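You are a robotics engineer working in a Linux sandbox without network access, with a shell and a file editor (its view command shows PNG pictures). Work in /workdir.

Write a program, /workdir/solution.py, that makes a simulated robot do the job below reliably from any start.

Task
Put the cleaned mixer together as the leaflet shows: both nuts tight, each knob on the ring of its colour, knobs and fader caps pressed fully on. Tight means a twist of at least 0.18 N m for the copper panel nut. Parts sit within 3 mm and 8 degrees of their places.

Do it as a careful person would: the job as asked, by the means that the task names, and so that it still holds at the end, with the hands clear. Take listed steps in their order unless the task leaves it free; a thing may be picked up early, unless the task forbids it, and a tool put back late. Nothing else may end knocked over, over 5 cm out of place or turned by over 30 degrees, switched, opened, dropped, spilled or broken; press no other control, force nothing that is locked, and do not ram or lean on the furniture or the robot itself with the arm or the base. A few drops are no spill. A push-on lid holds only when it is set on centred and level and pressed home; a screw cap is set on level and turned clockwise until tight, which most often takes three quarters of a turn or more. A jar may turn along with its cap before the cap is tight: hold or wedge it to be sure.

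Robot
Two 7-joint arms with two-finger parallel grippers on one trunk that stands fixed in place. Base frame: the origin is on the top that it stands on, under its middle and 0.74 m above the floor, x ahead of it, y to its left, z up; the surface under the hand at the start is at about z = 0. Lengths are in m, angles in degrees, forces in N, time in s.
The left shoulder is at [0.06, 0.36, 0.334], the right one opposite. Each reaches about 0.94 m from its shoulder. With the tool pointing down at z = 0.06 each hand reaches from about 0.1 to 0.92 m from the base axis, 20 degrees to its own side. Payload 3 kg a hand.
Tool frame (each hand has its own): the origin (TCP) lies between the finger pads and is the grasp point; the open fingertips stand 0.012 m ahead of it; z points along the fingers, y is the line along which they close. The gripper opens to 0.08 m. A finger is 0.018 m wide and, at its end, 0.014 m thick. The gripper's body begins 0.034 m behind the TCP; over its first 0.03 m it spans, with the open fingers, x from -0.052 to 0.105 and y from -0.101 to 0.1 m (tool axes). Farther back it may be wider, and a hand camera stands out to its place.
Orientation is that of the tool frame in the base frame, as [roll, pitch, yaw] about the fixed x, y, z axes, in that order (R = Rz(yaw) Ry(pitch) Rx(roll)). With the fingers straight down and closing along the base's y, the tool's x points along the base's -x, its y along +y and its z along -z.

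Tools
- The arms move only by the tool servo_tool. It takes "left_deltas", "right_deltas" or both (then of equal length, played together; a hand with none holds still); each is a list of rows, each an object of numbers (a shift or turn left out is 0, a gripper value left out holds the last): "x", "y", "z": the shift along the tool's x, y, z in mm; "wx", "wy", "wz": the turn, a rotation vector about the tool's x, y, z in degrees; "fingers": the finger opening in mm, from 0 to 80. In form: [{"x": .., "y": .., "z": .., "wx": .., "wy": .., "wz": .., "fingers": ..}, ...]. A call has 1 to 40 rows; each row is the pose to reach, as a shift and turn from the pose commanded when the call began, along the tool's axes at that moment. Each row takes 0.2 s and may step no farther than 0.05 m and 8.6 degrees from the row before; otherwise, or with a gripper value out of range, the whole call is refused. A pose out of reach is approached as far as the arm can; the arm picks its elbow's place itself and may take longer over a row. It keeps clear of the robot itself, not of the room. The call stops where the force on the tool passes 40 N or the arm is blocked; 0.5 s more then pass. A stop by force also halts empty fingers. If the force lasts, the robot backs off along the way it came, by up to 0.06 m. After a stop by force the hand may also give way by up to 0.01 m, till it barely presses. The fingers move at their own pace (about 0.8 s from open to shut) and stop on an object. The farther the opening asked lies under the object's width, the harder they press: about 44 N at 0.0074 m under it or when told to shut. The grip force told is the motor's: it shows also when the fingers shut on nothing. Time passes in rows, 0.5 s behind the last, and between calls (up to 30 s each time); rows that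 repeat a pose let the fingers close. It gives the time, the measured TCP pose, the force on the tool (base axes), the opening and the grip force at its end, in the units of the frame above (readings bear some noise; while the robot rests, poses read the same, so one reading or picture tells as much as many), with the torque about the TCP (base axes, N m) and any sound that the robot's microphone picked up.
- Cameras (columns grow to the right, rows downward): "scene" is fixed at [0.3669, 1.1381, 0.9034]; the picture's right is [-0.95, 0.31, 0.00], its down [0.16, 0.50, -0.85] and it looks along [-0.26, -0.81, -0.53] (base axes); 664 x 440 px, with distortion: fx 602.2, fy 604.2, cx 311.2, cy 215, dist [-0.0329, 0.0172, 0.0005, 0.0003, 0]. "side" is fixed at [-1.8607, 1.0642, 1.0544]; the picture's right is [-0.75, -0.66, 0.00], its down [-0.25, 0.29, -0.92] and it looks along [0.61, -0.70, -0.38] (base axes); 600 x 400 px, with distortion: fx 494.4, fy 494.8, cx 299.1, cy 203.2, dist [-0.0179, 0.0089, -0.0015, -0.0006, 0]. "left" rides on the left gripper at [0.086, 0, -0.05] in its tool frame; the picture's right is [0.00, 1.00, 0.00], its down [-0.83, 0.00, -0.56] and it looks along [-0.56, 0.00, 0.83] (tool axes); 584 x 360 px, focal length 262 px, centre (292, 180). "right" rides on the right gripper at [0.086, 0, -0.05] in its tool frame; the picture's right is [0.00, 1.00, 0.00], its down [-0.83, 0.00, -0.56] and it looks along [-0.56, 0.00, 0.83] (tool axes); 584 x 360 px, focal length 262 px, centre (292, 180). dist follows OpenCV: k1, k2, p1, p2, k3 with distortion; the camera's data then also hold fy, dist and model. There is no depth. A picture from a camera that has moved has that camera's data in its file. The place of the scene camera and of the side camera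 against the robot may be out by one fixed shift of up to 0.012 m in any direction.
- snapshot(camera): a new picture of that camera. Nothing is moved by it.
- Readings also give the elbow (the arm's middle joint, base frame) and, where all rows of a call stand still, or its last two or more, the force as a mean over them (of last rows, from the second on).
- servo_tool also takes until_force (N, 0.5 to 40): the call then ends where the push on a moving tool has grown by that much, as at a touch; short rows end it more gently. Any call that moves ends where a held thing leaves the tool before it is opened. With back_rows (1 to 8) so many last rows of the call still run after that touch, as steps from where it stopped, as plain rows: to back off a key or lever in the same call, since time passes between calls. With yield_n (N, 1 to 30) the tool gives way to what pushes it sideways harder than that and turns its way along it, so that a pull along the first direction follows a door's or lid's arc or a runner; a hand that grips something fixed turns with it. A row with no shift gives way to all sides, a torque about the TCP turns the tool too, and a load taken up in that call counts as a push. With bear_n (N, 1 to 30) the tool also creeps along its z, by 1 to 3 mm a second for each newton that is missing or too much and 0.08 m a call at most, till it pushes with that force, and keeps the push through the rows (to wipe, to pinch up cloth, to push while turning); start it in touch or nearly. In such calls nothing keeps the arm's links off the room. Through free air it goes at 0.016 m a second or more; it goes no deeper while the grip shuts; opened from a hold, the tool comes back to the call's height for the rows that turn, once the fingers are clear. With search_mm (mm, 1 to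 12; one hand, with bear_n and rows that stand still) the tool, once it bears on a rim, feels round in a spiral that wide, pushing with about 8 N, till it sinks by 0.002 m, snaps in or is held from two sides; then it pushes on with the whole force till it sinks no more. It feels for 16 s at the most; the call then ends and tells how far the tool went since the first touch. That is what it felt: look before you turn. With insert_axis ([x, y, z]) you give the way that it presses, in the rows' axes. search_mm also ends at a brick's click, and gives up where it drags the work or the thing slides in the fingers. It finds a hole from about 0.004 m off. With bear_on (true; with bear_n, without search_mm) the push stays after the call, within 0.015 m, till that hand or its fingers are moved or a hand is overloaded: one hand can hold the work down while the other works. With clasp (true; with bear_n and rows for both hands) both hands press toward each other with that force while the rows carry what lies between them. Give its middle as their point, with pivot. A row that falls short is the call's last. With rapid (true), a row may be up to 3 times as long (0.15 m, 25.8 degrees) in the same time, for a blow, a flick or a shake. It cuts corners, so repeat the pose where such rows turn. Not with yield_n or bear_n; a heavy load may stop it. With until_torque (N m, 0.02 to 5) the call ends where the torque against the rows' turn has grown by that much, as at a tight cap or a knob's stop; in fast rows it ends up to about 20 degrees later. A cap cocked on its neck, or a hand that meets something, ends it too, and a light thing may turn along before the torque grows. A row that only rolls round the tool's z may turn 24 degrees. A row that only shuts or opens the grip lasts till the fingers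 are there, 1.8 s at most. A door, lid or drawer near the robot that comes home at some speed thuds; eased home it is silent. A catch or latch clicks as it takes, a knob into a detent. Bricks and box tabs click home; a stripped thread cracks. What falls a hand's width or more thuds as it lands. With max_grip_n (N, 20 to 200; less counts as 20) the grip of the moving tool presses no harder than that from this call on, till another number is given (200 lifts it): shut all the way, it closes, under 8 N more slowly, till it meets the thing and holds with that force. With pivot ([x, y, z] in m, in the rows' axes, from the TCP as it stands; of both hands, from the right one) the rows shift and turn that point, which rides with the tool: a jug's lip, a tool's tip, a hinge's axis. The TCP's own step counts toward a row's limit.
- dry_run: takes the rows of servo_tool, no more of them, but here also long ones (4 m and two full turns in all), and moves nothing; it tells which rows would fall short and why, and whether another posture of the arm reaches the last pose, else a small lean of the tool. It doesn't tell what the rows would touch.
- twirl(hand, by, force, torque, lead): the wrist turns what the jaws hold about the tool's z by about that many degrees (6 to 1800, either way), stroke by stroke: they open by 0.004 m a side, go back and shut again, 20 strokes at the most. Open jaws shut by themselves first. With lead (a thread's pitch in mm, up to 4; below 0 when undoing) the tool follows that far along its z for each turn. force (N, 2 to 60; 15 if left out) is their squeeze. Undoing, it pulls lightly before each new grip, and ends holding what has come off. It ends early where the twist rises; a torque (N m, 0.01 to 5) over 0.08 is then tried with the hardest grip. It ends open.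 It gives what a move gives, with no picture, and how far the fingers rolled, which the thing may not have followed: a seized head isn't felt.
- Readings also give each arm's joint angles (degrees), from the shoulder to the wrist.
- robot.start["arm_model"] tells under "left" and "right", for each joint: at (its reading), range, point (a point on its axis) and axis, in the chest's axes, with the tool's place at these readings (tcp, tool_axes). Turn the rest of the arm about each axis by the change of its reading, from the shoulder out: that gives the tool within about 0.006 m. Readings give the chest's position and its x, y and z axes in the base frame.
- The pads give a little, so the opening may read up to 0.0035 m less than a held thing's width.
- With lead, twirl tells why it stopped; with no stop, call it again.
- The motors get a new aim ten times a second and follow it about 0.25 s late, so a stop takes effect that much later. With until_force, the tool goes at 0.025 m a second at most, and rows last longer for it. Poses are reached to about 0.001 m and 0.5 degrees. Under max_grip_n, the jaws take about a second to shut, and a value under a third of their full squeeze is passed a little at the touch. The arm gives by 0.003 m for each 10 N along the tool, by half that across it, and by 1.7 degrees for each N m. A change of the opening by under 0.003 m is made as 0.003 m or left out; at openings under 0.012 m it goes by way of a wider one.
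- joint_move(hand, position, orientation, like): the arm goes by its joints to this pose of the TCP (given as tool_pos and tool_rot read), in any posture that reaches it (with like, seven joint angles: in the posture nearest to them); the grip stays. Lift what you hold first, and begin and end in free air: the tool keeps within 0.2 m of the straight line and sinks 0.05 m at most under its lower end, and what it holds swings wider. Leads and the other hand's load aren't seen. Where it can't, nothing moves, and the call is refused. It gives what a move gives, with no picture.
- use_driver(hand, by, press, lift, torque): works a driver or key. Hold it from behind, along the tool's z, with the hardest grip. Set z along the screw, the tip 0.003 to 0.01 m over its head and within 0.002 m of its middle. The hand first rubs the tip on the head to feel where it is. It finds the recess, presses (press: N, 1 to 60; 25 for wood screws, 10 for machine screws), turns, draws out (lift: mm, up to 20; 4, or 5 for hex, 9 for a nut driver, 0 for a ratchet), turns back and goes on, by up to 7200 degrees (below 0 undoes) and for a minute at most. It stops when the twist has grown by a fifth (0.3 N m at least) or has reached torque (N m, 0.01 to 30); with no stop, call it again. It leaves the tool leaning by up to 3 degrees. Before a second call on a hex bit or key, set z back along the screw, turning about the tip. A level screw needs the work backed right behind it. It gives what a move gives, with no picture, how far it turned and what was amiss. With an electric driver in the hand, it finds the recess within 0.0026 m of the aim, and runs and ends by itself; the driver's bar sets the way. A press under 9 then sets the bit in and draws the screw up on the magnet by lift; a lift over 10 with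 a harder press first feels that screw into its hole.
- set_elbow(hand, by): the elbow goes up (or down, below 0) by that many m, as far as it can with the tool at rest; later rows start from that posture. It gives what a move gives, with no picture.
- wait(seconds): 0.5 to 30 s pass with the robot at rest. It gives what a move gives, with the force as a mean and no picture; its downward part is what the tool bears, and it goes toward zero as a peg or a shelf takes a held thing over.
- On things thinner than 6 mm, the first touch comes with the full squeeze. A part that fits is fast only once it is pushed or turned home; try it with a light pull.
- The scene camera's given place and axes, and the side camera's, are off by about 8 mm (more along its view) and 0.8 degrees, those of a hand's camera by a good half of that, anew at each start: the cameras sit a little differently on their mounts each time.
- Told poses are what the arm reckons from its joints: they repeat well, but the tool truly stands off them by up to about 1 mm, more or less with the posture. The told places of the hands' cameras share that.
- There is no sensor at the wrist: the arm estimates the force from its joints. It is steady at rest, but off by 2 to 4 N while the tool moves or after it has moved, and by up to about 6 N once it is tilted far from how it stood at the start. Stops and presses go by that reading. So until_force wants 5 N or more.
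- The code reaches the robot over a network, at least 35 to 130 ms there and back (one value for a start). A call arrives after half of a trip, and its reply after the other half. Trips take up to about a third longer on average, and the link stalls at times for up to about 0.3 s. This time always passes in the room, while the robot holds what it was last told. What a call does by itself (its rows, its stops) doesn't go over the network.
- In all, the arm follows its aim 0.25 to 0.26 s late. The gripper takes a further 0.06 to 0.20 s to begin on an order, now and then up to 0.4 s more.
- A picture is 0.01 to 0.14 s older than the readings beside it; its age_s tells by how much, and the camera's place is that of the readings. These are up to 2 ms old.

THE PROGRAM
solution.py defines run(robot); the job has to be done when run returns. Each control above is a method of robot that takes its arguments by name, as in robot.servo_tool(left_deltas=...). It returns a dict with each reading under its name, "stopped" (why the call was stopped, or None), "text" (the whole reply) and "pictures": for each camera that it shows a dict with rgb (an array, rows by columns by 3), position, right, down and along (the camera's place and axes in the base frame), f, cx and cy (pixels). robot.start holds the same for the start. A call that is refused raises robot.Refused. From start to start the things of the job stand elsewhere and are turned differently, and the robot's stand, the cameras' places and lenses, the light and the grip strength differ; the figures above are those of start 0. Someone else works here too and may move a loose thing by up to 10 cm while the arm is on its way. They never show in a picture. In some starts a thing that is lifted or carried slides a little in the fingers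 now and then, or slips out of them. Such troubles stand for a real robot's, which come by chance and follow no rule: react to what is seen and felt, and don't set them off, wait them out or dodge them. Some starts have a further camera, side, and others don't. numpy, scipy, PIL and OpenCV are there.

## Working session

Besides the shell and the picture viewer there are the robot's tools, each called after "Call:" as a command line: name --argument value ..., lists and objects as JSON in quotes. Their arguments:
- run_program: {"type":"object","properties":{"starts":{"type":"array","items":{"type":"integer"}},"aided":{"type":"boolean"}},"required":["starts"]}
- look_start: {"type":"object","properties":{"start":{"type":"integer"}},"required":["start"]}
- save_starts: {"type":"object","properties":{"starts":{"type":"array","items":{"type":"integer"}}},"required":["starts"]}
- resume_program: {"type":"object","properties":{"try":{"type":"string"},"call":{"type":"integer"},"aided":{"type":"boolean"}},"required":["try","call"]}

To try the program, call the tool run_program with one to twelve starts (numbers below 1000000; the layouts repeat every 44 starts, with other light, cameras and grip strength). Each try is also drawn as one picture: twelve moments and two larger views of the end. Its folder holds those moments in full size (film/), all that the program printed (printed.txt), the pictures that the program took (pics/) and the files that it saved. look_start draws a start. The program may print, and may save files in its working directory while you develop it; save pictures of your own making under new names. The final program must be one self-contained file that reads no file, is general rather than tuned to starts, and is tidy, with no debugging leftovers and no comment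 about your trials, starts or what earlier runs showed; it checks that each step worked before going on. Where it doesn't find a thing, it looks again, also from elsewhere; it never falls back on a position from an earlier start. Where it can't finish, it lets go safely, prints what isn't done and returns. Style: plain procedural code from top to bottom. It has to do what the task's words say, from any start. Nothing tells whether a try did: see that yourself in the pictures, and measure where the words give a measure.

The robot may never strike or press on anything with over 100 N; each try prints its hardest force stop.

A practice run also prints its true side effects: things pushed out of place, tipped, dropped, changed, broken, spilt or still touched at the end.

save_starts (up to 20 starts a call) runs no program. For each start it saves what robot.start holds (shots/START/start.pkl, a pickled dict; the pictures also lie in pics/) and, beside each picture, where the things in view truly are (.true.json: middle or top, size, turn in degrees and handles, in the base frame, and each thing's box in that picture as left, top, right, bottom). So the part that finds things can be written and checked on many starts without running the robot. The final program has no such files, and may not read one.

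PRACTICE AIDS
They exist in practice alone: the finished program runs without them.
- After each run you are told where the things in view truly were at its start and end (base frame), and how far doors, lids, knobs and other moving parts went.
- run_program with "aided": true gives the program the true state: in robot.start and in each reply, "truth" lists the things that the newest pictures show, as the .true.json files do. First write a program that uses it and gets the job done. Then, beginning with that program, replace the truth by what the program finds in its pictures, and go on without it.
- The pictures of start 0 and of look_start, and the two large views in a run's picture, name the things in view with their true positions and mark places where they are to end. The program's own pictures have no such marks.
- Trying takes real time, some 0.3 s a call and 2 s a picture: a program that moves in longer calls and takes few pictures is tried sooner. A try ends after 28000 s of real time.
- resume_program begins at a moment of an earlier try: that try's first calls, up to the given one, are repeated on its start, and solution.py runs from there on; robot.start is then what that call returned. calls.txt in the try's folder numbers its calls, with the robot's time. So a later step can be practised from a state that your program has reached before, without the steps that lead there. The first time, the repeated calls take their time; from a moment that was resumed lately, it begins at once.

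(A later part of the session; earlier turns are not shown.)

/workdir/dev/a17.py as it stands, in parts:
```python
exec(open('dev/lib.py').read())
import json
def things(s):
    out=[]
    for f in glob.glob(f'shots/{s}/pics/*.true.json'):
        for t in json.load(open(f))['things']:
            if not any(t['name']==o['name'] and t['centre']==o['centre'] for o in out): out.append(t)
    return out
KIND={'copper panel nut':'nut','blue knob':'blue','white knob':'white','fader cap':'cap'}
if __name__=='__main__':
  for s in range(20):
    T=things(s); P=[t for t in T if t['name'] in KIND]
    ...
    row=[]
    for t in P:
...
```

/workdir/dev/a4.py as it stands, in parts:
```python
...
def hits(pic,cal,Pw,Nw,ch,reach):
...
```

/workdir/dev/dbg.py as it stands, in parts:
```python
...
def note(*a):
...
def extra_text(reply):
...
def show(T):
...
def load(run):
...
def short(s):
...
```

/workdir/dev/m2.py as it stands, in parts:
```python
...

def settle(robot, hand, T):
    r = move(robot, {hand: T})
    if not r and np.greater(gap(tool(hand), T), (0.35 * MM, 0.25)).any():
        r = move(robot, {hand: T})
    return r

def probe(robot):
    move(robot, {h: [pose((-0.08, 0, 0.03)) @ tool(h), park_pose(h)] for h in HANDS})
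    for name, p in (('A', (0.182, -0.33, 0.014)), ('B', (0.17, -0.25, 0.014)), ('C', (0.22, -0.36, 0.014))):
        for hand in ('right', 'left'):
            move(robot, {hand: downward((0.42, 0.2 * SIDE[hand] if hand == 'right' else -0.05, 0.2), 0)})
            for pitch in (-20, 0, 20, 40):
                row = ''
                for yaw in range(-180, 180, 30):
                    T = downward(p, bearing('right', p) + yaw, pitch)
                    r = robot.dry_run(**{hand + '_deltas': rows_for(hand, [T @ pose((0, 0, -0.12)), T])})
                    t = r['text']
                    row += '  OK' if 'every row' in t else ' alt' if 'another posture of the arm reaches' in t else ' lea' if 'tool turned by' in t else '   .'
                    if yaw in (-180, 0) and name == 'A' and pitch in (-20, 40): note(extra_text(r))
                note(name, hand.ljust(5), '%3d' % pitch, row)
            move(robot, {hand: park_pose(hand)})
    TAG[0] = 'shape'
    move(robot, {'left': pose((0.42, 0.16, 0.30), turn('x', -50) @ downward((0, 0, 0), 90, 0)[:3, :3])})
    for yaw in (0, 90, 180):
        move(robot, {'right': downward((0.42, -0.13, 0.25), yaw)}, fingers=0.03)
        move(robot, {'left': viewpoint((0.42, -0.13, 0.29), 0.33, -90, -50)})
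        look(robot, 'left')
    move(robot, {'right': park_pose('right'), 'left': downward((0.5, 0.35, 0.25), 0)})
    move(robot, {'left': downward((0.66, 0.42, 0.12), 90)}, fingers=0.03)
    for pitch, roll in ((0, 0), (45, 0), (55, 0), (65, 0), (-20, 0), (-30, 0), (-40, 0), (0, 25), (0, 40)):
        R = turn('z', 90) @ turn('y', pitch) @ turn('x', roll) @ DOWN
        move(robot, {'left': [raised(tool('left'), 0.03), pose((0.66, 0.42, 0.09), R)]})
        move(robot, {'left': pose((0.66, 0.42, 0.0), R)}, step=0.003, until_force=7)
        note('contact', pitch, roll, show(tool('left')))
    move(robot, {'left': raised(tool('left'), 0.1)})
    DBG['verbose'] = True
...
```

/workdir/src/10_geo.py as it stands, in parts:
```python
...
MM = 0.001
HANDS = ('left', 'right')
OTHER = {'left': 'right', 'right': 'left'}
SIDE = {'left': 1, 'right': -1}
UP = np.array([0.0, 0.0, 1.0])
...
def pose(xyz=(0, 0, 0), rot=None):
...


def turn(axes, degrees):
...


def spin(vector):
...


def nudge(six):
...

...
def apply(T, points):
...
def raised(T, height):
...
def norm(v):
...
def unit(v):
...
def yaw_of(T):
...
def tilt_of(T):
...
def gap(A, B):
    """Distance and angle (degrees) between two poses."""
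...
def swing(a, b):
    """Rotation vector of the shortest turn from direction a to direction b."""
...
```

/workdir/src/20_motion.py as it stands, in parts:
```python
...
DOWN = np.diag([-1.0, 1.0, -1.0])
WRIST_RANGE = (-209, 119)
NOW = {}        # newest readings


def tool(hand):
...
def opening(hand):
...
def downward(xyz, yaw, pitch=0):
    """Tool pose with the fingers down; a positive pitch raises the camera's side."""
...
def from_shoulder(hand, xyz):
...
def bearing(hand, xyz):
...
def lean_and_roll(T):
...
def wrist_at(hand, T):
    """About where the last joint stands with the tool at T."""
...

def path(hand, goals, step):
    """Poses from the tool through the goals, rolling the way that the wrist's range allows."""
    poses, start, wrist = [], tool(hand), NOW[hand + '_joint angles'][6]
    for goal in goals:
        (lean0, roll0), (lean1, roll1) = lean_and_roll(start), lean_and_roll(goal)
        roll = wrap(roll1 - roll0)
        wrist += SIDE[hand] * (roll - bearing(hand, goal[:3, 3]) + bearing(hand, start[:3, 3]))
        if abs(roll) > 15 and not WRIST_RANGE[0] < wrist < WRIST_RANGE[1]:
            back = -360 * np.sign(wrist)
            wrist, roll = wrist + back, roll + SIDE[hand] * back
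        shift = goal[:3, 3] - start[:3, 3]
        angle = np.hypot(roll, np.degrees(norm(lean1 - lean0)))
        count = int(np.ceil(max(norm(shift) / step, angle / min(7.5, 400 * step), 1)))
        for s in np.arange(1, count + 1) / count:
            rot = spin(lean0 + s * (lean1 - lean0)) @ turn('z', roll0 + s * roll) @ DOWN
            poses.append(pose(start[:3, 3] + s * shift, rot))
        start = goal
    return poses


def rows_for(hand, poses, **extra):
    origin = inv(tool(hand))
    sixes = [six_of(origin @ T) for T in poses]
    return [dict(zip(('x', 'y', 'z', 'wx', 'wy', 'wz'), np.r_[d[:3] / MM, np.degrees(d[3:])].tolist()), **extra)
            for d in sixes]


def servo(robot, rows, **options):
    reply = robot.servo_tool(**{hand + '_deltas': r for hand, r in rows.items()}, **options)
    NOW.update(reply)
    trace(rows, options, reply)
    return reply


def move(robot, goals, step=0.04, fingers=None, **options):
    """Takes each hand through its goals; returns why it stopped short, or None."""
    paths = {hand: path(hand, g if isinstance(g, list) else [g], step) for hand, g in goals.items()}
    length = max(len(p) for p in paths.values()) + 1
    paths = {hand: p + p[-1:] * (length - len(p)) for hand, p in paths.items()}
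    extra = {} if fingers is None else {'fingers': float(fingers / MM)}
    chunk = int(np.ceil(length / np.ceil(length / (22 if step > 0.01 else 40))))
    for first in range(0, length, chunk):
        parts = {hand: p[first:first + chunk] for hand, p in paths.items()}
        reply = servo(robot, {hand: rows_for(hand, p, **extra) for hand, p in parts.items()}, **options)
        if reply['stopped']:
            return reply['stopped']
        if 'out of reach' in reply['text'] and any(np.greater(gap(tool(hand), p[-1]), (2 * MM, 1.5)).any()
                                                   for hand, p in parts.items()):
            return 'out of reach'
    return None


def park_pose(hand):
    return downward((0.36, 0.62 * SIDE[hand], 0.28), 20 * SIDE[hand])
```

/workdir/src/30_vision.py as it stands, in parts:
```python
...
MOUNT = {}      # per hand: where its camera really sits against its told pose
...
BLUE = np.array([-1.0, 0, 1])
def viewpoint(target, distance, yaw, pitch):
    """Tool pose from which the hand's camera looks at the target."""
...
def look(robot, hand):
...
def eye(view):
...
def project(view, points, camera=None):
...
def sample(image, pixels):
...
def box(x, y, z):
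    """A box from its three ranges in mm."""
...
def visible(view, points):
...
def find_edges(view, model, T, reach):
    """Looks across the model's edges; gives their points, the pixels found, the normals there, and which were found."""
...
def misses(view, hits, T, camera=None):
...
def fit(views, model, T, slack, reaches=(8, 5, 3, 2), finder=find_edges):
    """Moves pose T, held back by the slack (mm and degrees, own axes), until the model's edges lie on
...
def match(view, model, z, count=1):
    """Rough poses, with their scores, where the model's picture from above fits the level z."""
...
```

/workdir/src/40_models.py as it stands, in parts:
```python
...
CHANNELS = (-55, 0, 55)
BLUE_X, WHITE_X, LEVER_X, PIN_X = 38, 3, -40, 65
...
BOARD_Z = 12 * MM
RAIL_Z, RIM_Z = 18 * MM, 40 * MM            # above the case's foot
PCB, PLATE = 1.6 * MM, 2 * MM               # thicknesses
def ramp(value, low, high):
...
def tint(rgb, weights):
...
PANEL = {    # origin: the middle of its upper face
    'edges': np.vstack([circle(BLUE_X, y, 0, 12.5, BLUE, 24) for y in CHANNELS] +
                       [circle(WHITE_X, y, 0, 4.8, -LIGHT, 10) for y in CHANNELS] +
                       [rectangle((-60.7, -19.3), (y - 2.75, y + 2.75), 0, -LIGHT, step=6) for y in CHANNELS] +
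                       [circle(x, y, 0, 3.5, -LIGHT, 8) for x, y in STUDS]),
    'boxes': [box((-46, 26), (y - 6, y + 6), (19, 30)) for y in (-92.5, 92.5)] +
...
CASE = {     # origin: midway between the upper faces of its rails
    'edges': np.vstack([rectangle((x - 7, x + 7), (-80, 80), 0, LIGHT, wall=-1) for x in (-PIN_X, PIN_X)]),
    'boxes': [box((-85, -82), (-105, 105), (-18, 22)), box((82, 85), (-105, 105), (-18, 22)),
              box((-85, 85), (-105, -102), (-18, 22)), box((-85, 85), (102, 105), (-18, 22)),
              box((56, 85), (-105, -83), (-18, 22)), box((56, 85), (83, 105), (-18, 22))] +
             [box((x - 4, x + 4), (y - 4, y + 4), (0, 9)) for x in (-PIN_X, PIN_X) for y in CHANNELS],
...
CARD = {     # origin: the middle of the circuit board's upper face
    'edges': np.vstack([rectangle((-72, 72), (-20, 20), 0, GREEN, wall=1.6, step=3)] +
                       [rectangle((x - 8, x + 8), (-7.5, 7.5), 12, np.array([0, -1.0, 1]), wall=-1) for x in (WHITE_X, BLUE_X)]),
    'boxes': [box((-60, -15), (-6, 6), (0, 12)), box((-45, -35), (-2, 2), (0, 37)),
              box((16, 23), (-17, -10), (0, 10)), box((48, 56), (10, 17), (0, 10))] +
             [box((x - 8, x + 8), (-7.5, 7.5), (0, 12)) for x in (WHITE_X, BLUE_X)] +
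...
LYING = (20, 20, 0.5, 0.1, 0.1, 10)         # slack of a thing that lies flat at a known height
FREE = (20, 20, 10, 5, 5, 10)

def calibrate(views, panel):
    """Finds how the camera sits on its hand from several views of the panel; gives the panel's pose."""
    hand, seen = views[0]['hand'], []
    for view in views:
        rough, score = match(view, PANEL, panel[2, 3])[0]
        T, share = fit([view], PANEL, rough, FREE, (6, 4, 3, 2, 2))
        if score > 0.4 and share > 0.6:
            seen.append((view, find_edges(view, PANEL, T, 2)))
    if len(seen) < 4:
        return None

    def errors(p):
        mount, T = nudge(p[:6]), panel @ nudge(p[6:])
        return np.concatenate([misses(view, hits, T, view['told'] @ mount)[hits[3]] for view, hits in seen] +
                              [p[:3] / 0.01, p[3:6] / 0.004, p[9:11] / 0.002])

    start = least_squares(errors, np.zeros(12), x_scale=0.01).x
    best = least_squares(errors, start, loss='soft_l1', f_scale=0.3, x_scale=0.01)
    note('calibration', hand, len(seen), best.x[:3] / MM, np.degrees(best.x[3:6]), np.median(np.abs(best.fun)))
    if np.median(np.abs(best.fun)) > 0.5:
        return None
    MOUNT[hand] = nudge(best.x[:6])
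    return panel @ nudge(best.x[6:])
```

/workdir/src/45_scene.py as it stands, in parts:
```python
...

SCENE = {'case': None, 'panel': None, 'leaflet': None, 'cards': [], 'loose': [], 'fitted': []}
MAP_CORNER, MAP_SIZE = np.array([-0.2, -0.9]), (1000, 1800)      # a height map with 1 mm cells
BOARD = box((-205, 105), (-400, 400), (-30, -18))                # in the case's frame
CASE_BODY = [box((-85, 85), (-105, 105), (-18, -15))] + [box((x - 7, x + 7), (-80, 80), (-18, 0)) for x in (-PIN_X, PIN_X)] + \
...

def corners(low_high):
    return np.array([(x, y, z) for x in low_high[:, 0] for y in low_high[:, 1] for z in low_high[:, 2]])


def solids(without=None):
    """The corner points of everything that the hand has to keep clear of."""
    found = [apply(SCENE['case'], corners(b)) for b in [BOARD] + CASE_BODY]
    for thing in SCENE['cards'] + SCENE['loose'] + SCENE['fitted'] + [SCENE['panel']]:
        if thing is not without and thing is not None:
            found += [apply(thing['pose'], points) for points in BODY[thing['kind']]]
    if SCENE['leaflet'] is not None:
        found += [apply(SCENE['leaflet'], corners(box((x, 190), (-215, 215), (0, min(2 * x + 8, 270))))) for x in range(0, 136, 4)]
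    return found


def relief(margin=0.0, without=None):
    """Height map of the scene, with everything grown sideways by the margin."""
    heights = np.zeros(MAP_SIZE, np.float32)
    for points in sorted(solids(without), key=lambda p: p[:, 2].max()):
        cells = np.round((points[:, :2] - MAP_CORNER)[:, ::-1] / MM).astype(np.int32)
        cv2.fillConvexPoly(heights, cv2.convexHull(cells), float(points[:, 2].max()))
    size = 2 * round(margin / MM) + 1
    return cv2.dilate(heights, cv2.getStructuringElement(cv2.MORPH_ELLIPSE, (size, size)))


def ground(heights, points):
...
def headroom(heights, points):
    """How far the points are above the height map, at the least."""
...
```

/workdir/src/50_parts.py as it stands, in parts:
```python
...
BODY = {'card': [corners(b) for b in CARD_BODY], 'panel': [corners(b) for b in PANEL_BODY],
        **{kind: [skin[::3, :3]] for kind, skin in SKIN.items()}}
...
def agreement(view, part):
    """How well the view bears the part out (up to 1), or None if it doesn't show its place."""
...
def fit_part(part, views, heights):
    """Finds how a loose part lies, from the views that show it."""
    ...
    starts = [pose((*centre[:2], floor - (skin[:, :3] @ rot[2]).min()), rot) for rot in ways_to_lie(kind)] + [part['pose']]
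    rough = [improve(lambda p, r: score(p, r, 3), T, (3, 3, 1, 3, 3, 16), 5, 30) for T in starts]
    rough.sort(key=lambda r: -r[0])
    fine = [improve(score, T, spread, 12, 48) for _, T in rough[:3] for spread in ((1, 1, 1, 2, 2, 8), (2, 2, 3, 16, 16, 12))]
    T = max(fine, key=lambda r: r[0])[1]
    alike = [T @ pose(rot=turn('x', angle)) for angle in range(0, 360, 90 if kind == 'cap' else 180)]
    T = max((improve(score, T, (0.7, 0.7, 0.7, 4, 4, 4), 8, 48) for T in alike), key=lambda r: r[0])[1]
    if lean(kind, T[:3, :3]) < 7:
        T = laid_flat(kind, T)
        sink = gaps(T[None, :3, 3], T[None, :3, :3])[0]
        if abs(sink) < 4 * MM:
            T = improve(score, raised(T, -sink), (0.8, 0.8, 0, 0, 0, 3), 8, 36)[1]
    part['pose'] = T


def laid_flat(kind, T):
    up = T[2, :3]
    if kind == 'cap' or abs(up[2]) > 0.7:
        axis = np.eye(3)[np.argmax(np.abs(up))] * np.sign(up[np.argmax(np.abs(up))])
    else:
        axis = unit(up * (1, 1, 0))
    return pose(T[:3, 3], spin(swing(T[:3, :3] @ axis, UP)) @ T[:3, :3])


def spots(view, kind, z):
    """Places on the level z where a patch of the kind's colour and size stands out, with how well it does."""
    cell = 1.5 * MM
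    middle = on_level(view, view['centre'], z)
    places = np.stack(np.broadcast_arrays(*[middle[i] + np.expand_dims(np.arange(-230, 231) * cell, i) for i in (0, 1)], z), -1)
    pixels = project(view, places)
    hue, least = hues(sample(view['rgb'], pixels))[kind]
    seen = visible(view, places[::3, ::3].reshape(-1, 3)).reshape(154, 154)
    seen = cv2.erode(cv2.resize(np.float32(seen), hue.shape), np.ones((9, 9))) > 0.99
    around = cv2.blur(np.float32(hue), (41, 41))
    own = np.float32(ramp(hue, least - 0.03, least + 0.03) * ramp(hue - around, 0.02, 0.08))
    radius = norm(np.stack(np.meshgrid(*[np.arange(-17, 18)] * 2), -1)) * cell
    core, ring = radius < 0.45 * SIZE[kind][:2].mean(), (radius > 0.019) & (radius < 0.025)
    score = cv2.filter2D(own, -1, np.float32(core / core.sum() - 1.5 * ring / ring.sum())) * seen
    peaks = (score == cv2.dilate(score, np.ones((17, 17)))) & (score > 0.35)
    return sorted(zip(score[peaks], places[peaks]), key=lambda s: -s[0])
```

View /workdir/pics/m.png

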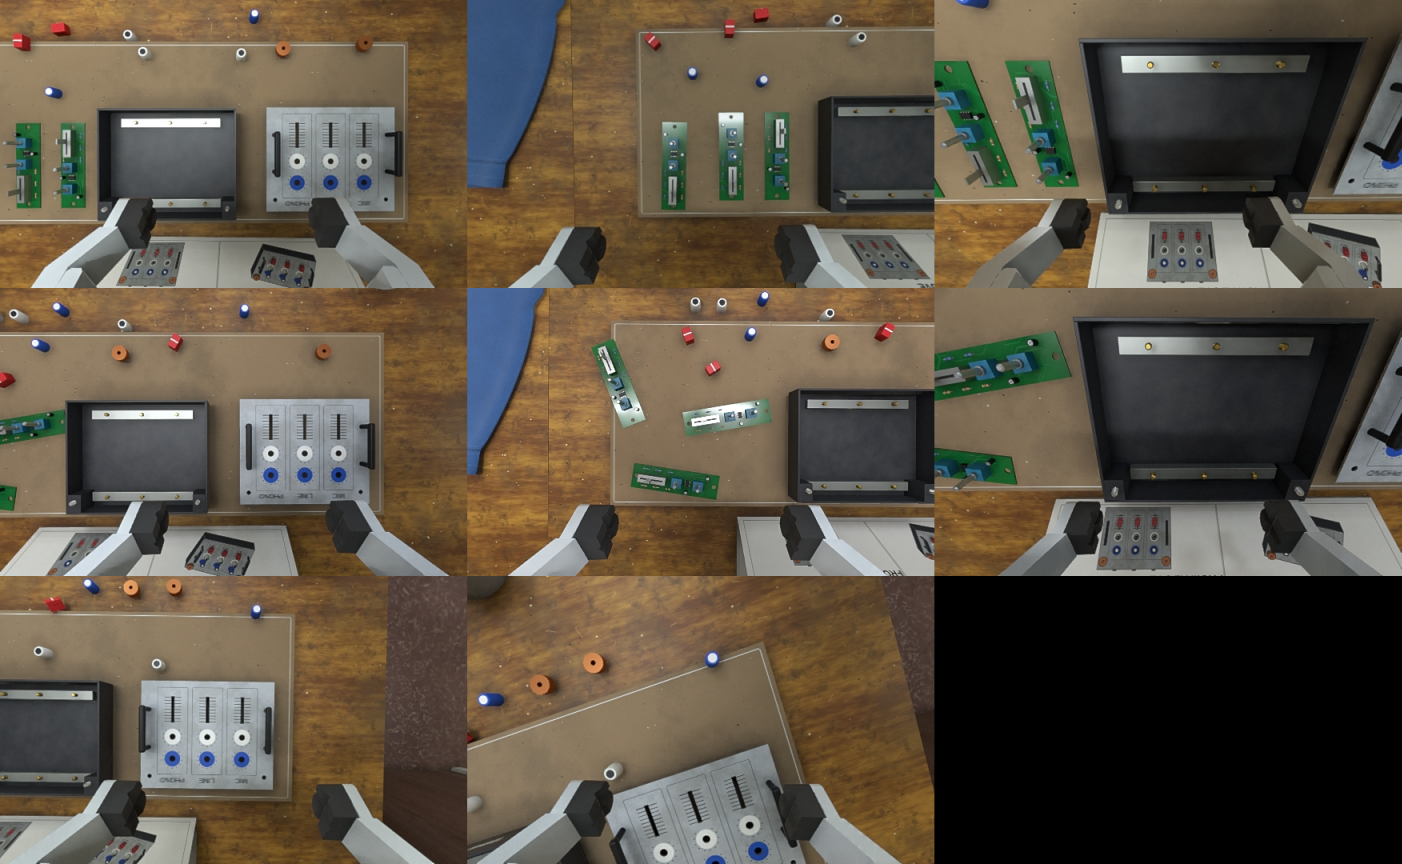

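```bash
cd /workdir && cp -r src src_old1 && python3 - <<'E'
import re
p='src/20_motion.py'; s=open(p).read()
a=s.index('def path('); b=s.index('def rows_for')
s=s[:a]+'''def path(hand, start, goals, step):
    """Poses from the start through the goals, rolling the way that the wrist's range allows."""
    poses = []
    for goal in goals:
        (lean0, roll0), (lean1, _) = lean_and_roll(start), lean_and_roll(goal)
        roll = SIDE[hand] * (wrist_at(hand, goal) - wrist_at(hand, start))
        roll += bearing(hand, goal[:3, 3]) - bearing(hand, start[:3, 3])
        shift = goal[:3, 3] - start[:3, 3]
        angle = np.hypot(roll, np.degrees(norm(lean1 - lean0)))
        count = int(np.ceil(max(norm(shift) / step, angle / min(7.5, 400 * step), 1) - 0.02))
        for s in np.arange(1, count + 1) / count:
            rot = spin(lean0 + s * (lean1 - lean0)) @ turn('z', roll0 + s * roll) @ DOWN
            poses.append(pose(start[:3, 3] + s * shift, rot))
        start = goal
    return poses


'''+s[b:]
s=s.replace("paths = {hand: path(hand, g if","paths = {hand: path(hand, tool(hand), g if")
s=s.replace("WRIST_RANGE = (-209, 119)\nNOW = {}        # newest readings","NOW = {}        # newest readings\nHEARD = []      # sounds so far")
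s=s.replace("    NOW.update(reply)\n","    NOW.update(reply)\n    HEARD.extend(line for line in reply['text'].splitlines() if line.startswith('heard'))\n")
a=s.index('def park_pose')
s=s[:a]+'''def settle(robot, hand, T):
    """Moves to T, and makes up for what is left over."""
    stop = move(robot, {hand: T}, 0.02)
    if not stop and np.greater(gap(tool(hand), T), (0.35 * MM, 0.25)).any():
        stop = move(robot, {hand: T})
    return stop


def grip(robot, hand, width, **options):
    servo(robot, {hand: [{'fingers': float(width / MM)}] * 2}, **options)


def rise(robot, hand, height):
    return move(robot, {hand: raised(tool(hand), height)}, 0.02)


def lower(robot, hand, T, step, beyond=0.0):
    """Lowers the tool to T, and beyond, till it touches something; gives how high above T it ended."""
    for _ in range(3):
        before = tool(hand)[2, 3]
        stop = move(robot, {hand: raised(T, -beyond)}, step, until_force=7)
        height = tool(hand)[2, 3] - T[2, 3]
        if not stop or height < 2.5 * MM or before - tool(hand)[2, 3] < 1.5 * MM:
            break
    return height


def feel_for_hole(robot, hand, force):
    down = tool(hand)[:3, :3].T @ -UP
    servo(robot, {hand: [{}] * 3}, bear_n=force, search_mm=4, insert_axis=down.tolist())


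def holding(hand):
    return opening(hand) > 4 * MM
'''
open(p,'w').write(s)

p='src/45_scene.py'; s=open(p).read()
s=s.replace("SCENE = {'case': None, 'panel': None, 'leaflet': None, 'cards': [], 'loose': [], 'fitted': []}",
"""# Things are dicts with their 'kind' and 'pose'. 'rest' is where the panel lay at first, on its strips.
SCENE = {'case': None, 'leaflet': None, 'rest': None, 'panel': None, 'cards': [], 'loose': [], 'fitted': []}""")
a=s.index('def solids'); b=s.index('def relief')
s=s[:a]+'''def solids(without=None):
    """The corner points of everything that the hand has to keep clear of."""
    found = [apply(SCENE[name], corners(b)) for name, boxes in FIXTURES.items() if SCENE[name] is not None for b in boxes]
    for thing in SCENE['cards'] + SCENE['loose'] + SCENE['fitted'] + [SCENE['panel']]:
        if thing is not without and thing is not None:
            found += [apply(thing['pose'], points) for points in BODY[thing['kind']]]
    return found


'''+s[b:]
s=s.replace('''

def corners(''','''FIXTURES = {'case': [BOARD] + CASE_BODY, 'rest': [box((-75, 75), (-90, 90), (-14, -2))],
            'leaflet': [box((x - 3, 190), (-220, 220), (0, min(2 * x + 8, 275))) for x in range(0, 136, 4)]}


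def corners(''',1)
open(p,'w').write(s)

p='src/50_parts.py'; s=open(p).read()
a=s.index('def laid_flat'); b=s.index('def spots')
s=s[:a]+'''def squared(kind, T, direction):
    """The part turned by the least angle that makes it lie flat against a face that looks in the direction."""
    own = direction @ T[:3, :3]
    if kind == 'cap' or abs(own[2]) > 0.7:
        axis = np.eye(3)[np.argmax(np.abs(own))] * np.sign(own[np.argmax(np.abs(own))])
    else:
        axis = unit(own * (1, 1, 0))
    return pose(T[:3, 3], spin(swing(T[:3, :3] @ axis, direction)) @ T[:3, :3])


'''+s[b:]
s=s.replace("T = laid_flat(kind, T)","T = squared(kind, T, UP)")
open(p,'w').write(s)
E
cat > src/60_travel.py <<'E'


# ------------------------------------------------------------------ getting about

def lattice(x, y, z, step):
    """Points that fill three ranges in mm."""
    axes = [np.linspace(low, high, int(np.ceil((high - low) / step)) + 1) for low, high in (x, y, z)]
    return np.stack(np.meshgrid(*axes), -1).reshape(-1, 3) * MM


PALM = np.vstack([lattice((-22, 22), (-102, 102), (-34, -34), 8), lattice((-52, -52), (-17, 17), (-82, -45), 10),
                  lattice((-44, -28), (-17, 17), (-45, -45), 10), lattice((30, 100), (-14, 14), (-49, -49), 10),
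                  lattice((112, 112), (-14, 14), (-68, -68), 10)] +
                 [lattice((x, x), (-102, 102), (z, z), 12) for x, z in ((-28, -60), (28, -60), (-33, -100), (33, -100))])
FINGER = np.vstack([lattice((-9, 9), (0, 14), (12, 12), 4.7), lattice((-9, 9), (0, 14), (0, 0), 7),
                    lattice((-10, 10), (5, 19), (-10, -10), 7), lattice((-11, 11), (12, 26), (-20, -20), 7)])
BALL = 0.072 * unit([p for p in lattice((-3, 3), (-3, 3), (-3, 0), 1) if np.abs(p).max() > 2.5 * MM])


def hull(width, kind=None, held=None):
    """Points on the hand, and on the thing that it holds, in the tool's frame."""
    finger = FINGER + (0, width / 2, 0)
    return np.vstack([PALM, finger, finger * (1, -1, 1)] + ([apply(held, p) for p in BODY[kind]] if kind else []))


def wrist_points(hand, T):
    """The middles of the last joint and of the wrist, and how far the wrist is from the shoulder."""
    shoulder, back = np.array([0.06, 0.36 * SIDE[hand], 0.334]), apply(T, (0, 0, -0.207))
    wrist = back + 0.088 * unit(np.cross(T[:3, 2], np.cross(shoulder - back, T[:3, 2])))
    return back, wrist, norm(wrist - shoulder)


def clearance(hand, T, points, heights):
    back, wrist, _ = wrist_points(hand, T)
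    return headroom(heights, np.vstack([apply(T, points), back + BALL, wrist + BALL]))


def strain(hand, T):
    """How awkward the pose is for the arm: 0 for easy, 1 and more for hopeless."""
    stretch, hand_points = wrist_points(hand, T)[2], apply(T, PALM)
    column = min(norm(from_shoulder(h, hand_points.T).T).min() for h in HANDS)
    return max(0, (0.27 - stretch) / 0.08, (stretch - 0.66) / 0.05, (0.115 - column) / 0.022,
               (abs(wrist_at(hand, T) + 45) - 120) / 35)


def kept_out(hand, T):
    """The pose pushed away from both arms' columns, to where the tool can turn as it likes."""
    for column, least in ((OTHER[hand], 0.24), (hand, 0.33)):
        out = from_shoulder(column, T[:3, 3])
        T = pose((*(unit(out) * max(0, least - norm(out))), 0)) @ T
    return T


def route(hand, start, goal, points, heights):
    """Poses from above the start to above the goal that pass round the columns and over everything else."""
    keys = [start]
    if np.greater(gap(start, goal), (0.08, 20)).any():
        keys += [kept_out(hand, T) for T in path(hand, kept_out(hand, start), [kept_out(hand, goal)], 0.035)]
        keys.insert(1, kept_out(hand, start))
    poses = [start]
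    for key in keys[1:] + [goal]:
        if np.greater(gap(poses[-1], key), (2 * MM, 1)).any() or key is goal:
            poses += path(hand, poses[-1], [key], 0.035)
    levels = np.array([T[2, 3] + 0.014 - clearance(hand, T, points, heights) for T in poses])
    levels = [max(levels[max(0, k - 2):k + 3].max(), T[2, 3]) for k, T in enumerate(poses)]
    return [raised(T, z - T[2, 3]) for T, z in zip(poses, levels)]


def skyline(without=None):
    """The height map for travel: generous, and above any loose part that has not been seen."""
    return np.maximum(relief(0.014, without), 0.04)


def travel(robot, hand, goal, thing=None, held=None, fingers=None):
    """Takes the hand to the goal, or straight above it; returns why it stopped short, or None."""
    make_way(robot, hand)
    points = hull(max(opening(hand), fingers or 0), thing and thing['kind'], held)
    poses = route(hand, tool(hand), goal, points, skyline(thing))
    stop = poses[0][2, 3] > tool(hand)[2, 3] + 8 * MM and move(robot, {hand: poses[0]}, 0.025)
    stop = stop or move(robot, {hand: poses[1:]}, 0.04, fingers)
    if stop: note('travel stopped', hand, short(stop), show(tool(hand)), 'goal', show(goal))
    return stop or None


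def park_pose(hand):
    return downward((0.36, 0.62 * SIDE[hand], 0.28), 20 * SIDE[hand])


def park(robot, hand):
    for _ in range(3):
        if gap(tool(hand), park_pose(hand))[0] < 0.08:
            return
        poses = route(hand, tool(hand), park_pose(hand), hull(opening(hand)), skyline())
        if move(robot, {hand: raised(poses[0], 0.02)}, 0.025) or move(robot, {hand: poses[1:]}, 0.045):
            rise(robot, hand, 0.06)


def make_way(robot, hand):
    park(robot, OTHER[hand])


def can_follow(robot, hand, stops):
    """Whether the arm can go from stop to stop, coming down to each from above."""
    make_way(robot, hand)
    poses, start, heights = [], tool(hand), skyline()
    for stop in stops:
        way = route(hand, start, stop, hull(0.04), heights)
        poses += way[:-1:int(np.ceil(len(way) / (36 // len(stops) - 2)))] + [way[-1], stop]
        start = stop
    reply = robot.dry_run(**{hand + '_deltas': rows_for(hand, poses)})
    if 'every row' not in reply['text']: note('  dry run fails', hand, [show(T) for T in stops], extra_text(reply)[:150])
    return 'every row' in reply['text']
E
cat > dev/a19.py <<'E'
exec(open('dev/a17.py').read().split("if __name__")[0])
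def leaflet_pose(views, case):
    """The middle of the leaflet's foot, from where pale paper meets the table behind the case."""
    along = np.arange(-250, 251, 5.0)
    local = np.array([(x, y, 0) for x in (-9, -5, 5, 9) for y in along]) * MM
    sign = np.where((local[:, 0] > 0) & (np.abs(local[:, 1]) < 0.21), 1, -1) * np.where(np.abs(local[:, 1]) > 0.17, 2, 1)
    options = [pose((*apply(case, (x, y, 0))[:2], 0), turn('z', yaw_of(case) + yaw))
               for x in np.arange(0.1, 0.16, 0.004) for y in np.arange(-0.16, 0.161, 0.008) for yaw in (-2, 0, 2)]
    points = np.concatenate([apply(T, local) for T in options])
    paper = 0
    for view in views:
        rgb = sample(view['rgb'], project(view, points).reshape(len(options), -1, 2))
        paper += (2 * ramp(tint(rgb, BLUE), -0.14, -0.08) * ramp(rgb.mean(-1), 50, 70) - 1) * visible(view, points).reshape(len(options), -1)
    return options[np.argmax(paper @ sign)]
for r in ('008_start16','008_start3','007_start0','005_start10','005_start17','005_start8','005_start2','005_start15','005_start6'):
    D=load('runs/'+r); s=int(r.split('start')[1]); T=things(s)
    L=[t for t in T if 'leaflet' in t['name']][0]; pn=[t for t in T if 'panel'==t['name'][-5:]][0]
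    case=pose((pn['centre'][0]+0.005,pn['centre'][1]-0.26,0.03))
    vs=[v for v in D['views'] if v['tag'] in('find','survey')]
    t0=time.time(); P=leaflet_pose(vs,case)
    out=[]
    for v in vs:
        (C,sc),(C2,sc2)=match(v,CASE,0.03,2); F,sh=max((fit([v],CASE,C@pose((0,dy,0)),LYING) for dy in (-0.01,0,0.01)),key=lambda r:r[1])
        Q,sp=match(v,PANEL,0.0265)[0]; G,shp=fit([v],PANEL,Q,FREE)
        out.append('C %.2f/%.2f e%d sh%.2f P %.2f e%d sh%.2f'%(sc,sc2,norm(F[:2,3]-case[:2,3])*1000,sh,sp,norm(G[:2,3]-pn['centre'][:2])*1000,shp))
    print(s,show(P),np.round((np.array(L['centre'][:2])-P[:2,3])*1000),L['yaw']+90,L['size'],' | '.join(out))
E
python3 dev/a19.py
```

```text
16 (547.0 24.0 0.0 | yaw -2.0 tilt 0.0) [96. 52.] -1.0 [0.42, 0.193, 0.265] C 0.84/0.40 e1 sh1.00 P 0.90 e1 sh1.00 | C 0.76/0.30 e22 sh0.82 P 0.23 e361 sh0.12
3 (539.0 -40.0 0.0 | yaw 0.0 tilt 0.0) [96.  6.] 1.0 [0.42, 0.193, 0.265] C 0.85/0.41 e1 sh1.00 P 0.93 e0 sh1.00 | C 0.71/0.26 e22 sh0.85 P 0.21 e403 sh0.12
0 (539.0 -26.0 0.0 | yaw 0.0 tilt 0.0) [97. -0.] 0.0 [0.42, 0.193, 0.265] C 0.92/0.42 e0 sh1.00 P 0.96 e0 sh1.00 | C 0.88/0.37 e2 sh0.98 P 0.23 e358 sh0.14
10 (551.0 -68.0 0.0 | yaw 0.0 tilt 0.0) [98. -1.] 0.0 [0.42, 0.193, 0.265] C 0.74/0.29 e28 sh0.87 P 0.88 e0 sh1.00 | C 0.23/0.19 e116 sh0.00 P 0.60 e0 sh1.00 | C 0.44/0.28 e0 sh1.00 P 0.70 e54 sh0.91 | C 0.49/0.28 e1 sh1.00 P 0.33 e366 sh0.20
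17 (547.0 16.0 0.0 | yaw 0.0 tilt 0.0) [98. -2.] 0.0 [0.42, 0.193, 0.265] C 0.86/0.36 e1 sh1.00 P 0.80 e0 sh0.99 | C 0.22/0.13 e64 sh0.00 P 0.47 e0 sh1.00 | C 0.38/0.28 e0 sh1.00 P 0.28 e427 sh0.27 | C 0.33/0.27 e75 sh0.00 P 0.24 e468 sh0.09
8 (551.0 40.0 0.0 | yaw 0.0 tilt 0.0) [ 96. -10.] 1.0 [0.42, 0.193, 0.265] C 0.83/0.38 e1 sh1.00 P 0.91 e0 sh0.99 | C 0.26/0.21 e43 sh0.00 P 0.71 e0 sh1.00 | C 0.41/0.29 e0 sh1.00 P 0.28 e135 sh0.09 | C 0.34/0.27 e71 sh0.00 P 0.25 e458 sh0.18
2 (547.0 -48.0 0.0 | yaw 2.0 tilt 0.0) [95. -3.] 2.0 [0.42, 0.193, 0.265] C 0.82/0.37 e0 sh1.00 P 0.93 e0 sh1.00 | C 0.26/0.19 e55 sh0.00 P 0.70 e0 sh1.00 | C 0.40/0.29 e0 sh1.00 P 0.28 e141 sh0.14 | C 0.37/0.27 e90 sh0.00 P 0.22 e323 sh0.14
15 (547.0 -68.0 0.0 | yaw 0.0 tilt 0.0) [ 99. -20.] 0.0 [0.42, 0.193, 0.265] C 0.78/0.31 e28 sh0.83 P 0.86 e0 sh1.00 | C 0.26/0.19 e332 sh0.19 P 0.57 e0 sh1.00 | C 0.44/0.30 e0 sh1.00 P 0.72 e54 sh0.90 | C 0.49/0.31 e0 sh1.00 P 0.31 e364 sh0.26
6 (547.0 0.0 0.0 | yaw 2.0 tilt 0.0) [98. -2.] 2.0 [0.42, 0.193, 0.265] C 0.89/0.41 e0 sh0.98 P 0.90 e0 sh1.00 | C 0.26/0.23 e55 sh0.00 P 0.58 e0 sh0.99 | C 0.41/0.29 e0 sh1.00 P 0.25 e161 sh0.10 | C 0.33/0.22 e71 sh0.00 P 0.26 e404 sh0.22
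```

```bash
cd /workdir && python3 - <<'E'
p='src/40_models.py'; s=open(p).read()
a=s.index('def calibrate(')
s=s[:a]+'''def panel_in(view, z):
    """The panel's pose, if the view shows it at about that level."""
    rough, score = match(view, PANEL, z)[0]
    T, share = max((fit([view], PANEL, rough @ pose((0, y * MM, 0)), FREE, (6, 4, 3, 2, 2)) for y in CHANNELS), key=lambda r: r[1])
    return T if score > 0.4 and share > 0.6 else None


def case_near(views, rough):
    """The case's pose from a rough one, with the share of its edges that agree."""
    if abs(yaw_of(rough)) > 90:
        rough = rough @ pose(rot=turn('z', 180))
    return max((fit(views, CASE, rough @ pose((0, y * MM, 0)), (20, 20, 1, 0.1, 0.1, 10)) for y in (0, -10, 10, -20, 20, -30, 30)),
               key=lambda r: r[1])


def card_near(view, rough):
    """A card's pose from a rough one, turned so that its pots are at +x; None if it isn't there."""
    tops = np.array([(x, y, 12) for x in (BLUE_X - 6, BLUE_X - 4, BLUE_X + 4, BLUE_X + 6) for y in (-6, -4, 4, 6)]) * MM
    T, share = fit([view], CARD, rough, FREE)
    blue = [tint(sample(view['rgb'], project(view, apply(T, tops * (side, 1, 1)))), BLUE).mean() for side in (1, -1)]
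    if blue[1] > blue[0]:
        T, share = fit([view], CARD, T @ pose(rot=turn('z', 180)), FREE)
    return T if share > 0.8 and visible(view, apply(T, CARD['edges'][:, :3])).mean() > 0.5 else None


def leaflet_in(views, case):
    """The middle of the leaflet's foot, from where its pale paper meets the table behind the case."""
    local = np.array([(x, y, 0) for x in (-9, -5, 5, 9) for y in range(-250, 251, 5)]) * MM
    inside = (local[:, 0] > 0) & (np.abs(local[:, 1]) < 0.21)
    options = [pose((*apply(case, (x, y, 0))[:2], 0), turn('z', yaw_of(case) + yaw))
               for x in np.arange(0.1, 0.16, 0.004) for y in np.arange(-0.16, 0.161, 0.008) for yaw in (-2, 0, 2)]
    points, paper = np.array([apply(T, local) for T in options]), 0
    for view in views:
        rgb = sample(view['rgb'], project(view, points))
        pale = ramp(tint(rgb, BLUE), -0.14, -0.08) * ramp(rgb.mean(-1), 50, 70)
        paper += (2 * pale - 1) * visible(view, points.reshape(-1, 3)).reshape(pale.shape)
    return options[np.argmax(paper @ np.where(inside, 1, -1))]


def mount_from(views, panel):
    """How the camera sits on its hand, and the panel's pose, from several views of the panel; None if they disagree."""
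    poses = [panel_in(view, panel[2, 3]) for view in views]
    if any(T is None for T in poses):
        return None
    seen = [(view, find_edges(view, PANEL, T, 2)) for view, T in zip(views, poses)]

    def errors(p):
        mount, T = nudge(p[:6]), panel @ nudge(p[6:])
        return [misses(view, hits, T, view['told'] @ mount)[hits[3]] for view, hits in seen] + \\
               [p[:3] / 0.01, p[3:6] / 0.004, p[9:11] / 0.002]

    best = np.zeros(12)
    for loss in ('linear', 'soft_l1'):
        best = least_squares(lambda p: np.concatenate(errors(p)), best, loss=loss, f_scale=0.3, x_scale=0.01).x
    note('calibration', views[0]['hand'], best[:3] / MM, np.degrees(best[3:6]), [round(np.median(np.abs(e)), 2) for e in errors(best)[:len(seen)]])
    if max(np.median(np.abs(e)) for e in errors(best)[:len(seen)]) > 0.7:
        return None
    return nudge(best[:6]), panel @ nudge(best[6:])
'''
open(p,'w').write(s)
E
cat > src/70_find.py <<'E'


# ------------------------------------------------------------------ finding things

MEASURED = {}       # per hand and name: the pose of the case or the seated panel as that hand sees it


def hand_for(xyz):
    return 'left' if xyz[1] > 0 else 'right'


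def view_of(robot, hand, target, distance, yaw=0, pitch=25):
    travel(robot, hand, viewpoint(target, distance, yaw, pitch), fingers=0.08)
    return look(robot, hand)


def find_layout(robot):
    """Finds the case, the leaflet and the panel roughly; gives the views, or None."""
    move(robot, {hand: pose((-0.08, 0, 0.03)) @ tool(hand) for hand in HANDS})
    views = []
    for left, right, pitch in ((0.14, -0.32, 20), (0.33, -0.1, 26), (0.05, -0.45, 14)):
        move(robot, {hand: viewpoint((0.44, y, 0), 0.37, 0, pitch) for hand, y in zip(HANDS, (left, right))}, fingers=0.08)
        views += [look(robot, hand) for hand in HANDS]
        rough, score = max((match(view, CASE, BOARD_Z + RAIL_Z)[0] for view in views), key=lambda r: r[1])
        panel = next((T for T in (panel_in(view, PANEL_Z) for view in views) if T is not None), None)
        note('layout', show(rough), score, panel is not None and show(panel))
        if score > 0.55 and panel is not None:
            case = case_near(views, rough)[0]
            SCENE.update(case=case, leaflet=leaflet_in(views, case), rest=panel, panel={'kind': 'panel', 'pose': panel})
            note('case', show(case), 'leaflet', show(SCENE['leaflet']))
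            return views
    return None


def find_panel(robot, hand):
    """Looks for the panel round where it was last."""
    centre = SCENE['panel']['pose'][:3, 3]
    for distance, yaw, pitch in ((0.28, 0, 28), (0.36, -25, 20), (0.36, 25, 30)):
        view = view_of(robot, hand, centre, distance, yaw, pitch)
        for z in (centre[2], PANEL_Z, BOARD_Z + RIM_Z + 0.01):
            T = panel_in(view, z)
            if T is not None:
                SCENE['panel']['pose'] = T
                return True
    return False


def calibrate(robot, hand):
    """Finds how the hand's camera sits, by viewing the panel from four sides."""
    for attempt in range(4):
        panel = SCENE['panel']['pose']
        facing = bearing(hand, panel[:3, 3]) + 8 * attempt
        views = [view_of(robot, hand, panel[:3, 3], 0.21, facing + SIDE[hand] * yaw, pitch)
                 for yaw, pitch in ((0, 15), (-60, 5), (-120, 25), (55, 10))]
        result = mount_from(views, panel)
        if result:
            MOUNT[hand], SCENE['panel']['pose'] = result
            return True
        find_panel(robot, hand)
    return False


def measure(robot, hand, name):
    """The pose of the case or of the seated panel, as exactly as this hand can tell."""
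    rough = SCENE['case'] if name == 'case' else SCENE['panel']['pose']
    for height in (0.12, 0.15, 0.1):
        if (hand, name) in MEASURED:
            break
        views = []
        for y in (-0.04, 0.04):
            travel(robot, hand, rough @ downward((0, y, height), 0, 8), fingers=0.08)
            views.append(look(robot, hand))
        T, share = case_near(views, rough) if name == 'case' else fit(views, PANEL, rough, (20, 20, 10, 0.5, 0.5, 10))
        note('measured', name, hand, show(T), round(share, 2))
        if share > (0.85 if name == 'case' else 0.4):
            MEASURED[hand, name] = T
    return MEASURED.get((hand, name), rough)


def add_cards(view, levels=(BOARD_Z,)):
    """Brings the list of loose cards up to date with what the view shows."""
    for card in list(SCENE['cards']):
        if visible(view, apply(card['pose'], CARD['edges'][:, :3])).mean() > 0.9 and card_near(view, card['pose']) is None:
            drop_from(SCENE['cards'], card)
    for z in levels:
        for rough, score in match(view, CARD, z + PCB, 5):
            T = card_near(view, rough) if score > 0.35 else None
            if T is not None and all(gap(T, card['pose'])[0] > 0.015 for card in SCENE['cards'] + SCENE['fitted']):
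                SCENE['cards'].append({'kind': 'card', 'pose': T})
    note('cards', [show(c['pose']) for c in SCENE['cards']])


def drop_from(things, thing):
    things[:] = [other for other in things if other is not thing]


def find_cards(robot, near):
    """Looks for loose cards, first near the place given and then all over the board."""
    board = apply(SCENE['case'], [(0, y, 0) for y in (-0.3, -0.05, -0.5, 0.25)])
    for target, yaw, pitch in [(near, 0, 28)] + [(p, yaw, pitch) for yaw, pitch in ((0, 30), (25, 15)) for p in board]:
        add_cards(view_of(robot, hand_for(target), (*target[:2], BOARD_Z), 0.3, yaw, pitch), (BOARD_Z, BOARD_Z + RIM_Z - 0.01))
        if SCENE['cards']:
            return True
    return False


def support(part, views):
    """How well the views that show its place bear the part out, the nearer ones counting more."""
    votes = [(agreement(view, part), norm(eye(view)[:3, 3] - part['pose'][:3, 3]) ** -2) for view in views]
    votes = [vote for vote in votes if vote[0] is not None]
    return np.average([v for v, _ in votes], weights=[w for _, w in votes]) if votes else None


def add_parts(views, z=0.015):
    """Brings the list of small loose parts up to date with what the views show."""
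    for part in list(SCENE['loose']):
        if support(part, views) is not None and support(part, views) < 0.2:
            drop_from(SCENE['loose'], part)
    heights, options = floor_map(), []
    for score, kind, place in sorted(((s, kind, p) for view in views for kind in SKIN for s, p in spots(view, kind, z)),
                                     key=lambda spot: -spot[0]):
        taken = [p['pose'] for p in SCENE['loose'] + SCENE['fitted'] if p['kind'] != 'card'] + [p['pose'] for p in options if p['kind'] == kind]
        if abs(ground(heights, place) + 0.009 - z) > 0.016 or any(norm((T[:3, 3] - place)[:2]) < 0.014 for T in taken):
            continue
        part = {'kind': kind, 'pose': pose(place), 'views': views}
        if roughly_there(part, views, heights):
            fit_part(part, views, heights)
        part['sure'] = support(part, views) or 0
        options.append(part)
    for part in sorted(options, key=lambda p: -p['sure']):
        if part['sure'] > 0.5 and all(gap(part['pose'], p['pose'])[0] > 0.014 for p in SCENE['loose']):
            SCENE['loose'].append(part)
            note('  found', part['kind'], show(part['pose']), round(part['sure'], 2))
        elif part['sure'] > 0.3: note('  rejected', part['kind'], show(part['pose']), round(part['sure'], 2))
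E
cat > dev/a20.py <<'E'
exec(open('dev/a17.py').read().split("if __name__")[0])
def floor_map():
    keep=SCENE['loose']; SCENE['loose']=[]; H=relief(); SCENE['loose']=keep; return H
def roughly_there(*a): return True
_note=note
def note(*a): pass
for s in (17,8,2,15,10,6):
    D=load(f'runs/005_start{s}')
    P=[t for t in D['truth'] if t['name']=='mixer panel'][0]['centre']
    SCENE.update(loose=[],case=pose((P[0]+0.005,P[1]-0.26,0.03)),panel={'kind':'panel','pose':pose((P[0],P[1],0.034))},cards=[{'kind':'card','pose':pose((*t['centre'][:2],0.033),turn('z',t['yaw']+90))} for t in D['truth'] if t['name']=='channel card'])
    vs=[v for v in D['views'] if v['tag'] in('find','survey')]
    t0=time.time(); add_parts(vs); out=[]; used=[]
    for t in D['truth']:
        if t['name'] not in KIND: continue
        c=np.array(t['centre']); m=[p for p in SCENE['loose'] if norm(p['pose'][:3,3]-c)<0.012]
        used+=[id(p) for p in m]
        out.append('MISS %s %s'%(t['name'],c) if not m else '%s%s %.2f e%.0f%s'%('' if m[0]['kind']==KIND[t['name']] else 'WRONG ',m[0]['kind'][0],m[0]['sure'],norm(m[0]['pose'][:3,3]-c)*1000,'' if abs(tilt_of(m[0]['pose'])-t['tilt'])<15 else ' T%d/%d'%(tilt_of(m[0]['pose']),t['tilt'])))
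    print(s,'%.0fs'%(time.time()-t0),', '.join(out),['FALSE %s %.2f %s'%(p['kind'],p['sure'],p['pose'][:3,3]) for p in SCENE['loose'] if id(p) not in used])
E
sed -i 's/^RAIL_Z, RIM_Z/PANEL_Z = 26.5 * MM                         # its upper face where it lies at first\nRAIL_Z, RIM_Z/' src/40_models.py; python3 dev/a20.py
```

```text
17 55s n 0.93 e0, n 0.84 e1 T90/51, b 0.66 e1, w 0.51 e1, c 0.80 e1, b 0.85 e1, w 0.69 e0, c 0.77 e1, b 0.82 e0, w 0.51 e1, c 0.66 e1 ['FALSE white 1.00 [ 0.12 -0.35  0.01]', 'FALSE white 1.00 [ 0.12 -0.38  0.01]', 'FALSE white 0.98 [0.45 0.35 0.02]', 'FALSE white 0.97 [0.41 0.34 0.03]', 'FALSE white 0.95 [0.36 0.34 0.02]', 'FALSE nut 0.93 [ 0.53 -0.07  0.01]', 'FALSE white 0.92 [0.46 0.07 0.03]', 'FALSE blue 0.92 [ 0.41 -0.61  0.01]', 'FALSE white 0.88 [0.49 0.09 0.03]', 'FALSE nut 0.86 [ 0.52 -0.13  0.02]', 'FALSE nut 0.83 [0.53 0.32 0.01]', 'FALSE nut 0.65 [0.58 0.53 0.01]', 'FALSE white 0.61 [ 0.46 -0.12  0.02]', 'FALSE nut 0.61 [0.07 0.01 0.01]', 'FALSE white 0.60 [0.4  0.07 0.04]', 'FALSE white 0.56 [0.41 0.08 0.02]', 'FALSE nut 0.56 [ 0.32 -0.53  0.01]', 'FALSE nut 0.55 [ 0.41 -0.59  0.01]', 'FALSE blue 0.55 [ 0.15 -0.54  0.01]', 'FALSE nut 0.54 [ 0.2  -0.02  0.  ]', 'FALSE nut 0.51 [ 0.2  -0.1   0.01]']
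8 48s n 0.93 e0, MISS copper panel nut [0.23 0.07 0.02], b 0.66 e0, w 0.76 e1, c 0.79 e1, b 0.80 e0, w 0.61 e0, c 0.73 e1, b 1.01 e0, w 0.62 e0, c 0.51 e1 ['FALSE white 1.00 [ 0.13 -0.36  0.01]', 'FALSE white 1.00 [0.04 0.02 0.01]', 'FALSE white 0.78 [0.59 0.21 0.01]', 'FALSE white 0.77 [ 0.06 -0.27  0.01]', 'FALSE white 0.75 [0.56 0.17 0.01]', 'FALSE nut 0.75 [ 0.41 -0.58  0.01]', 'FALSE nut 0.50 [0.07 0.02 0.01]']
2 52s n 0.92 e0, MISS copper panel nut [0.17 0.17 0.01], b 0.97 e1, w 0.77 e1, c 0.80 e1, b 0.87 e0, w 0.61 e0, c 0.89 e3 T74/90, b 0.59 e0, w 0.53 e0, MISS fader cap [ 0.19 -0.12  0.01] ['FALSE white 1.00 [ 0.12 -0.38  0.01]', 'FALSE white 0.85 [ 0.06 -0.27  0.01]', 'FALSE white 0.74 [0.49 0.09 0.03]', 'FALSE white 0.66 [ 0.56 -0.1   0.01]', 'FALSE white 0.62 [ 0.12 -0.36  0.01]', 'FALSE nut 0.58 [ 0.41 -0.58  0.01]', 'FALSE white 0.51 [ 0.5  -0.12  0.02]']
15 39s n 0.51 e0, n 0.62 e0, b 0.60 e2, w 0.65 e0, c 0.81 e1, b 0.76 e1, w 0.69 e1, c 0.76 e1, b 0.66 e0, w 0.66 e1, c 0.71 e1 ['FALSE white 0.89 [0.59 0.11 0.02]', 'FALSE white 0.84 [0.56 0.1  0.03]', 'FALSE white 0.84 [ 0.06 -0.27  0.01]', 'FALSE white 0.82 [0.56 0.08 0.01]', 'FALSE nut 0.62 [0.53 0.22 0.01]', 'FALSE nut 0.50 [0.15 0.3  0.01]']
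10 31s MISS copper panel nut [0.17 0.03 0.01], n 0.60 e1, b 0.71 e1, w 0.70 e0, c 0.85 e2, b 0.90 e1, w 0.67 e0, c 0.66 e2 T71/43, b 0.93 e0, w 0.57 e1, c 0.77 e1 ['FALSE white 1.00 [ 0.12 -0.37  0.01]', 'FALSE white 0.71 [ 0.58 -0.14  0.01]', 'FALSE white 0.67 [ 0.57 -0.13  0.01]']
6 64s MISS copper panel nut [0.22 0.09 0.02], n 0.88 e1, b 0.78 e0, w 0.66 e1, c 0.79 e1, b 0.75 e0, w 0.68 e1, c 0.75 e1, b 0.88 e0, w 0.54 e1, c 0.74 e1 ['FALSE white 0.99 [ 0.12 -0.34  0.01]', 'FALSE white 0.91 [0.03 0.02 0.01]', 'FALSE white 0.87 [0.49 0.09 0.04]', 'FALSE white 0.83 [ 0.06 -0.27  0.01]', 'FALSE white 0.73 [0.55 0.11 0.01]', 'FALSE white 0.69 [ 0.5  -0.12  0.02]', 'FALSE nut 0.58 [ 0.32 -0.53  0.01]', 'FALSE white 0.56 [0.22 0.38 0.02]', 'FALSE nut 0.55 [ 0.2  -0.21  0.01]', 'FALSE nut 0.54 [ 0.48 -0.62  0.01]', 'FALSE white 0.51 [ 0.48 -0.04  0.02]', 'FALSE white 0.51 [ 0.56 -0.16  0.03]']
```

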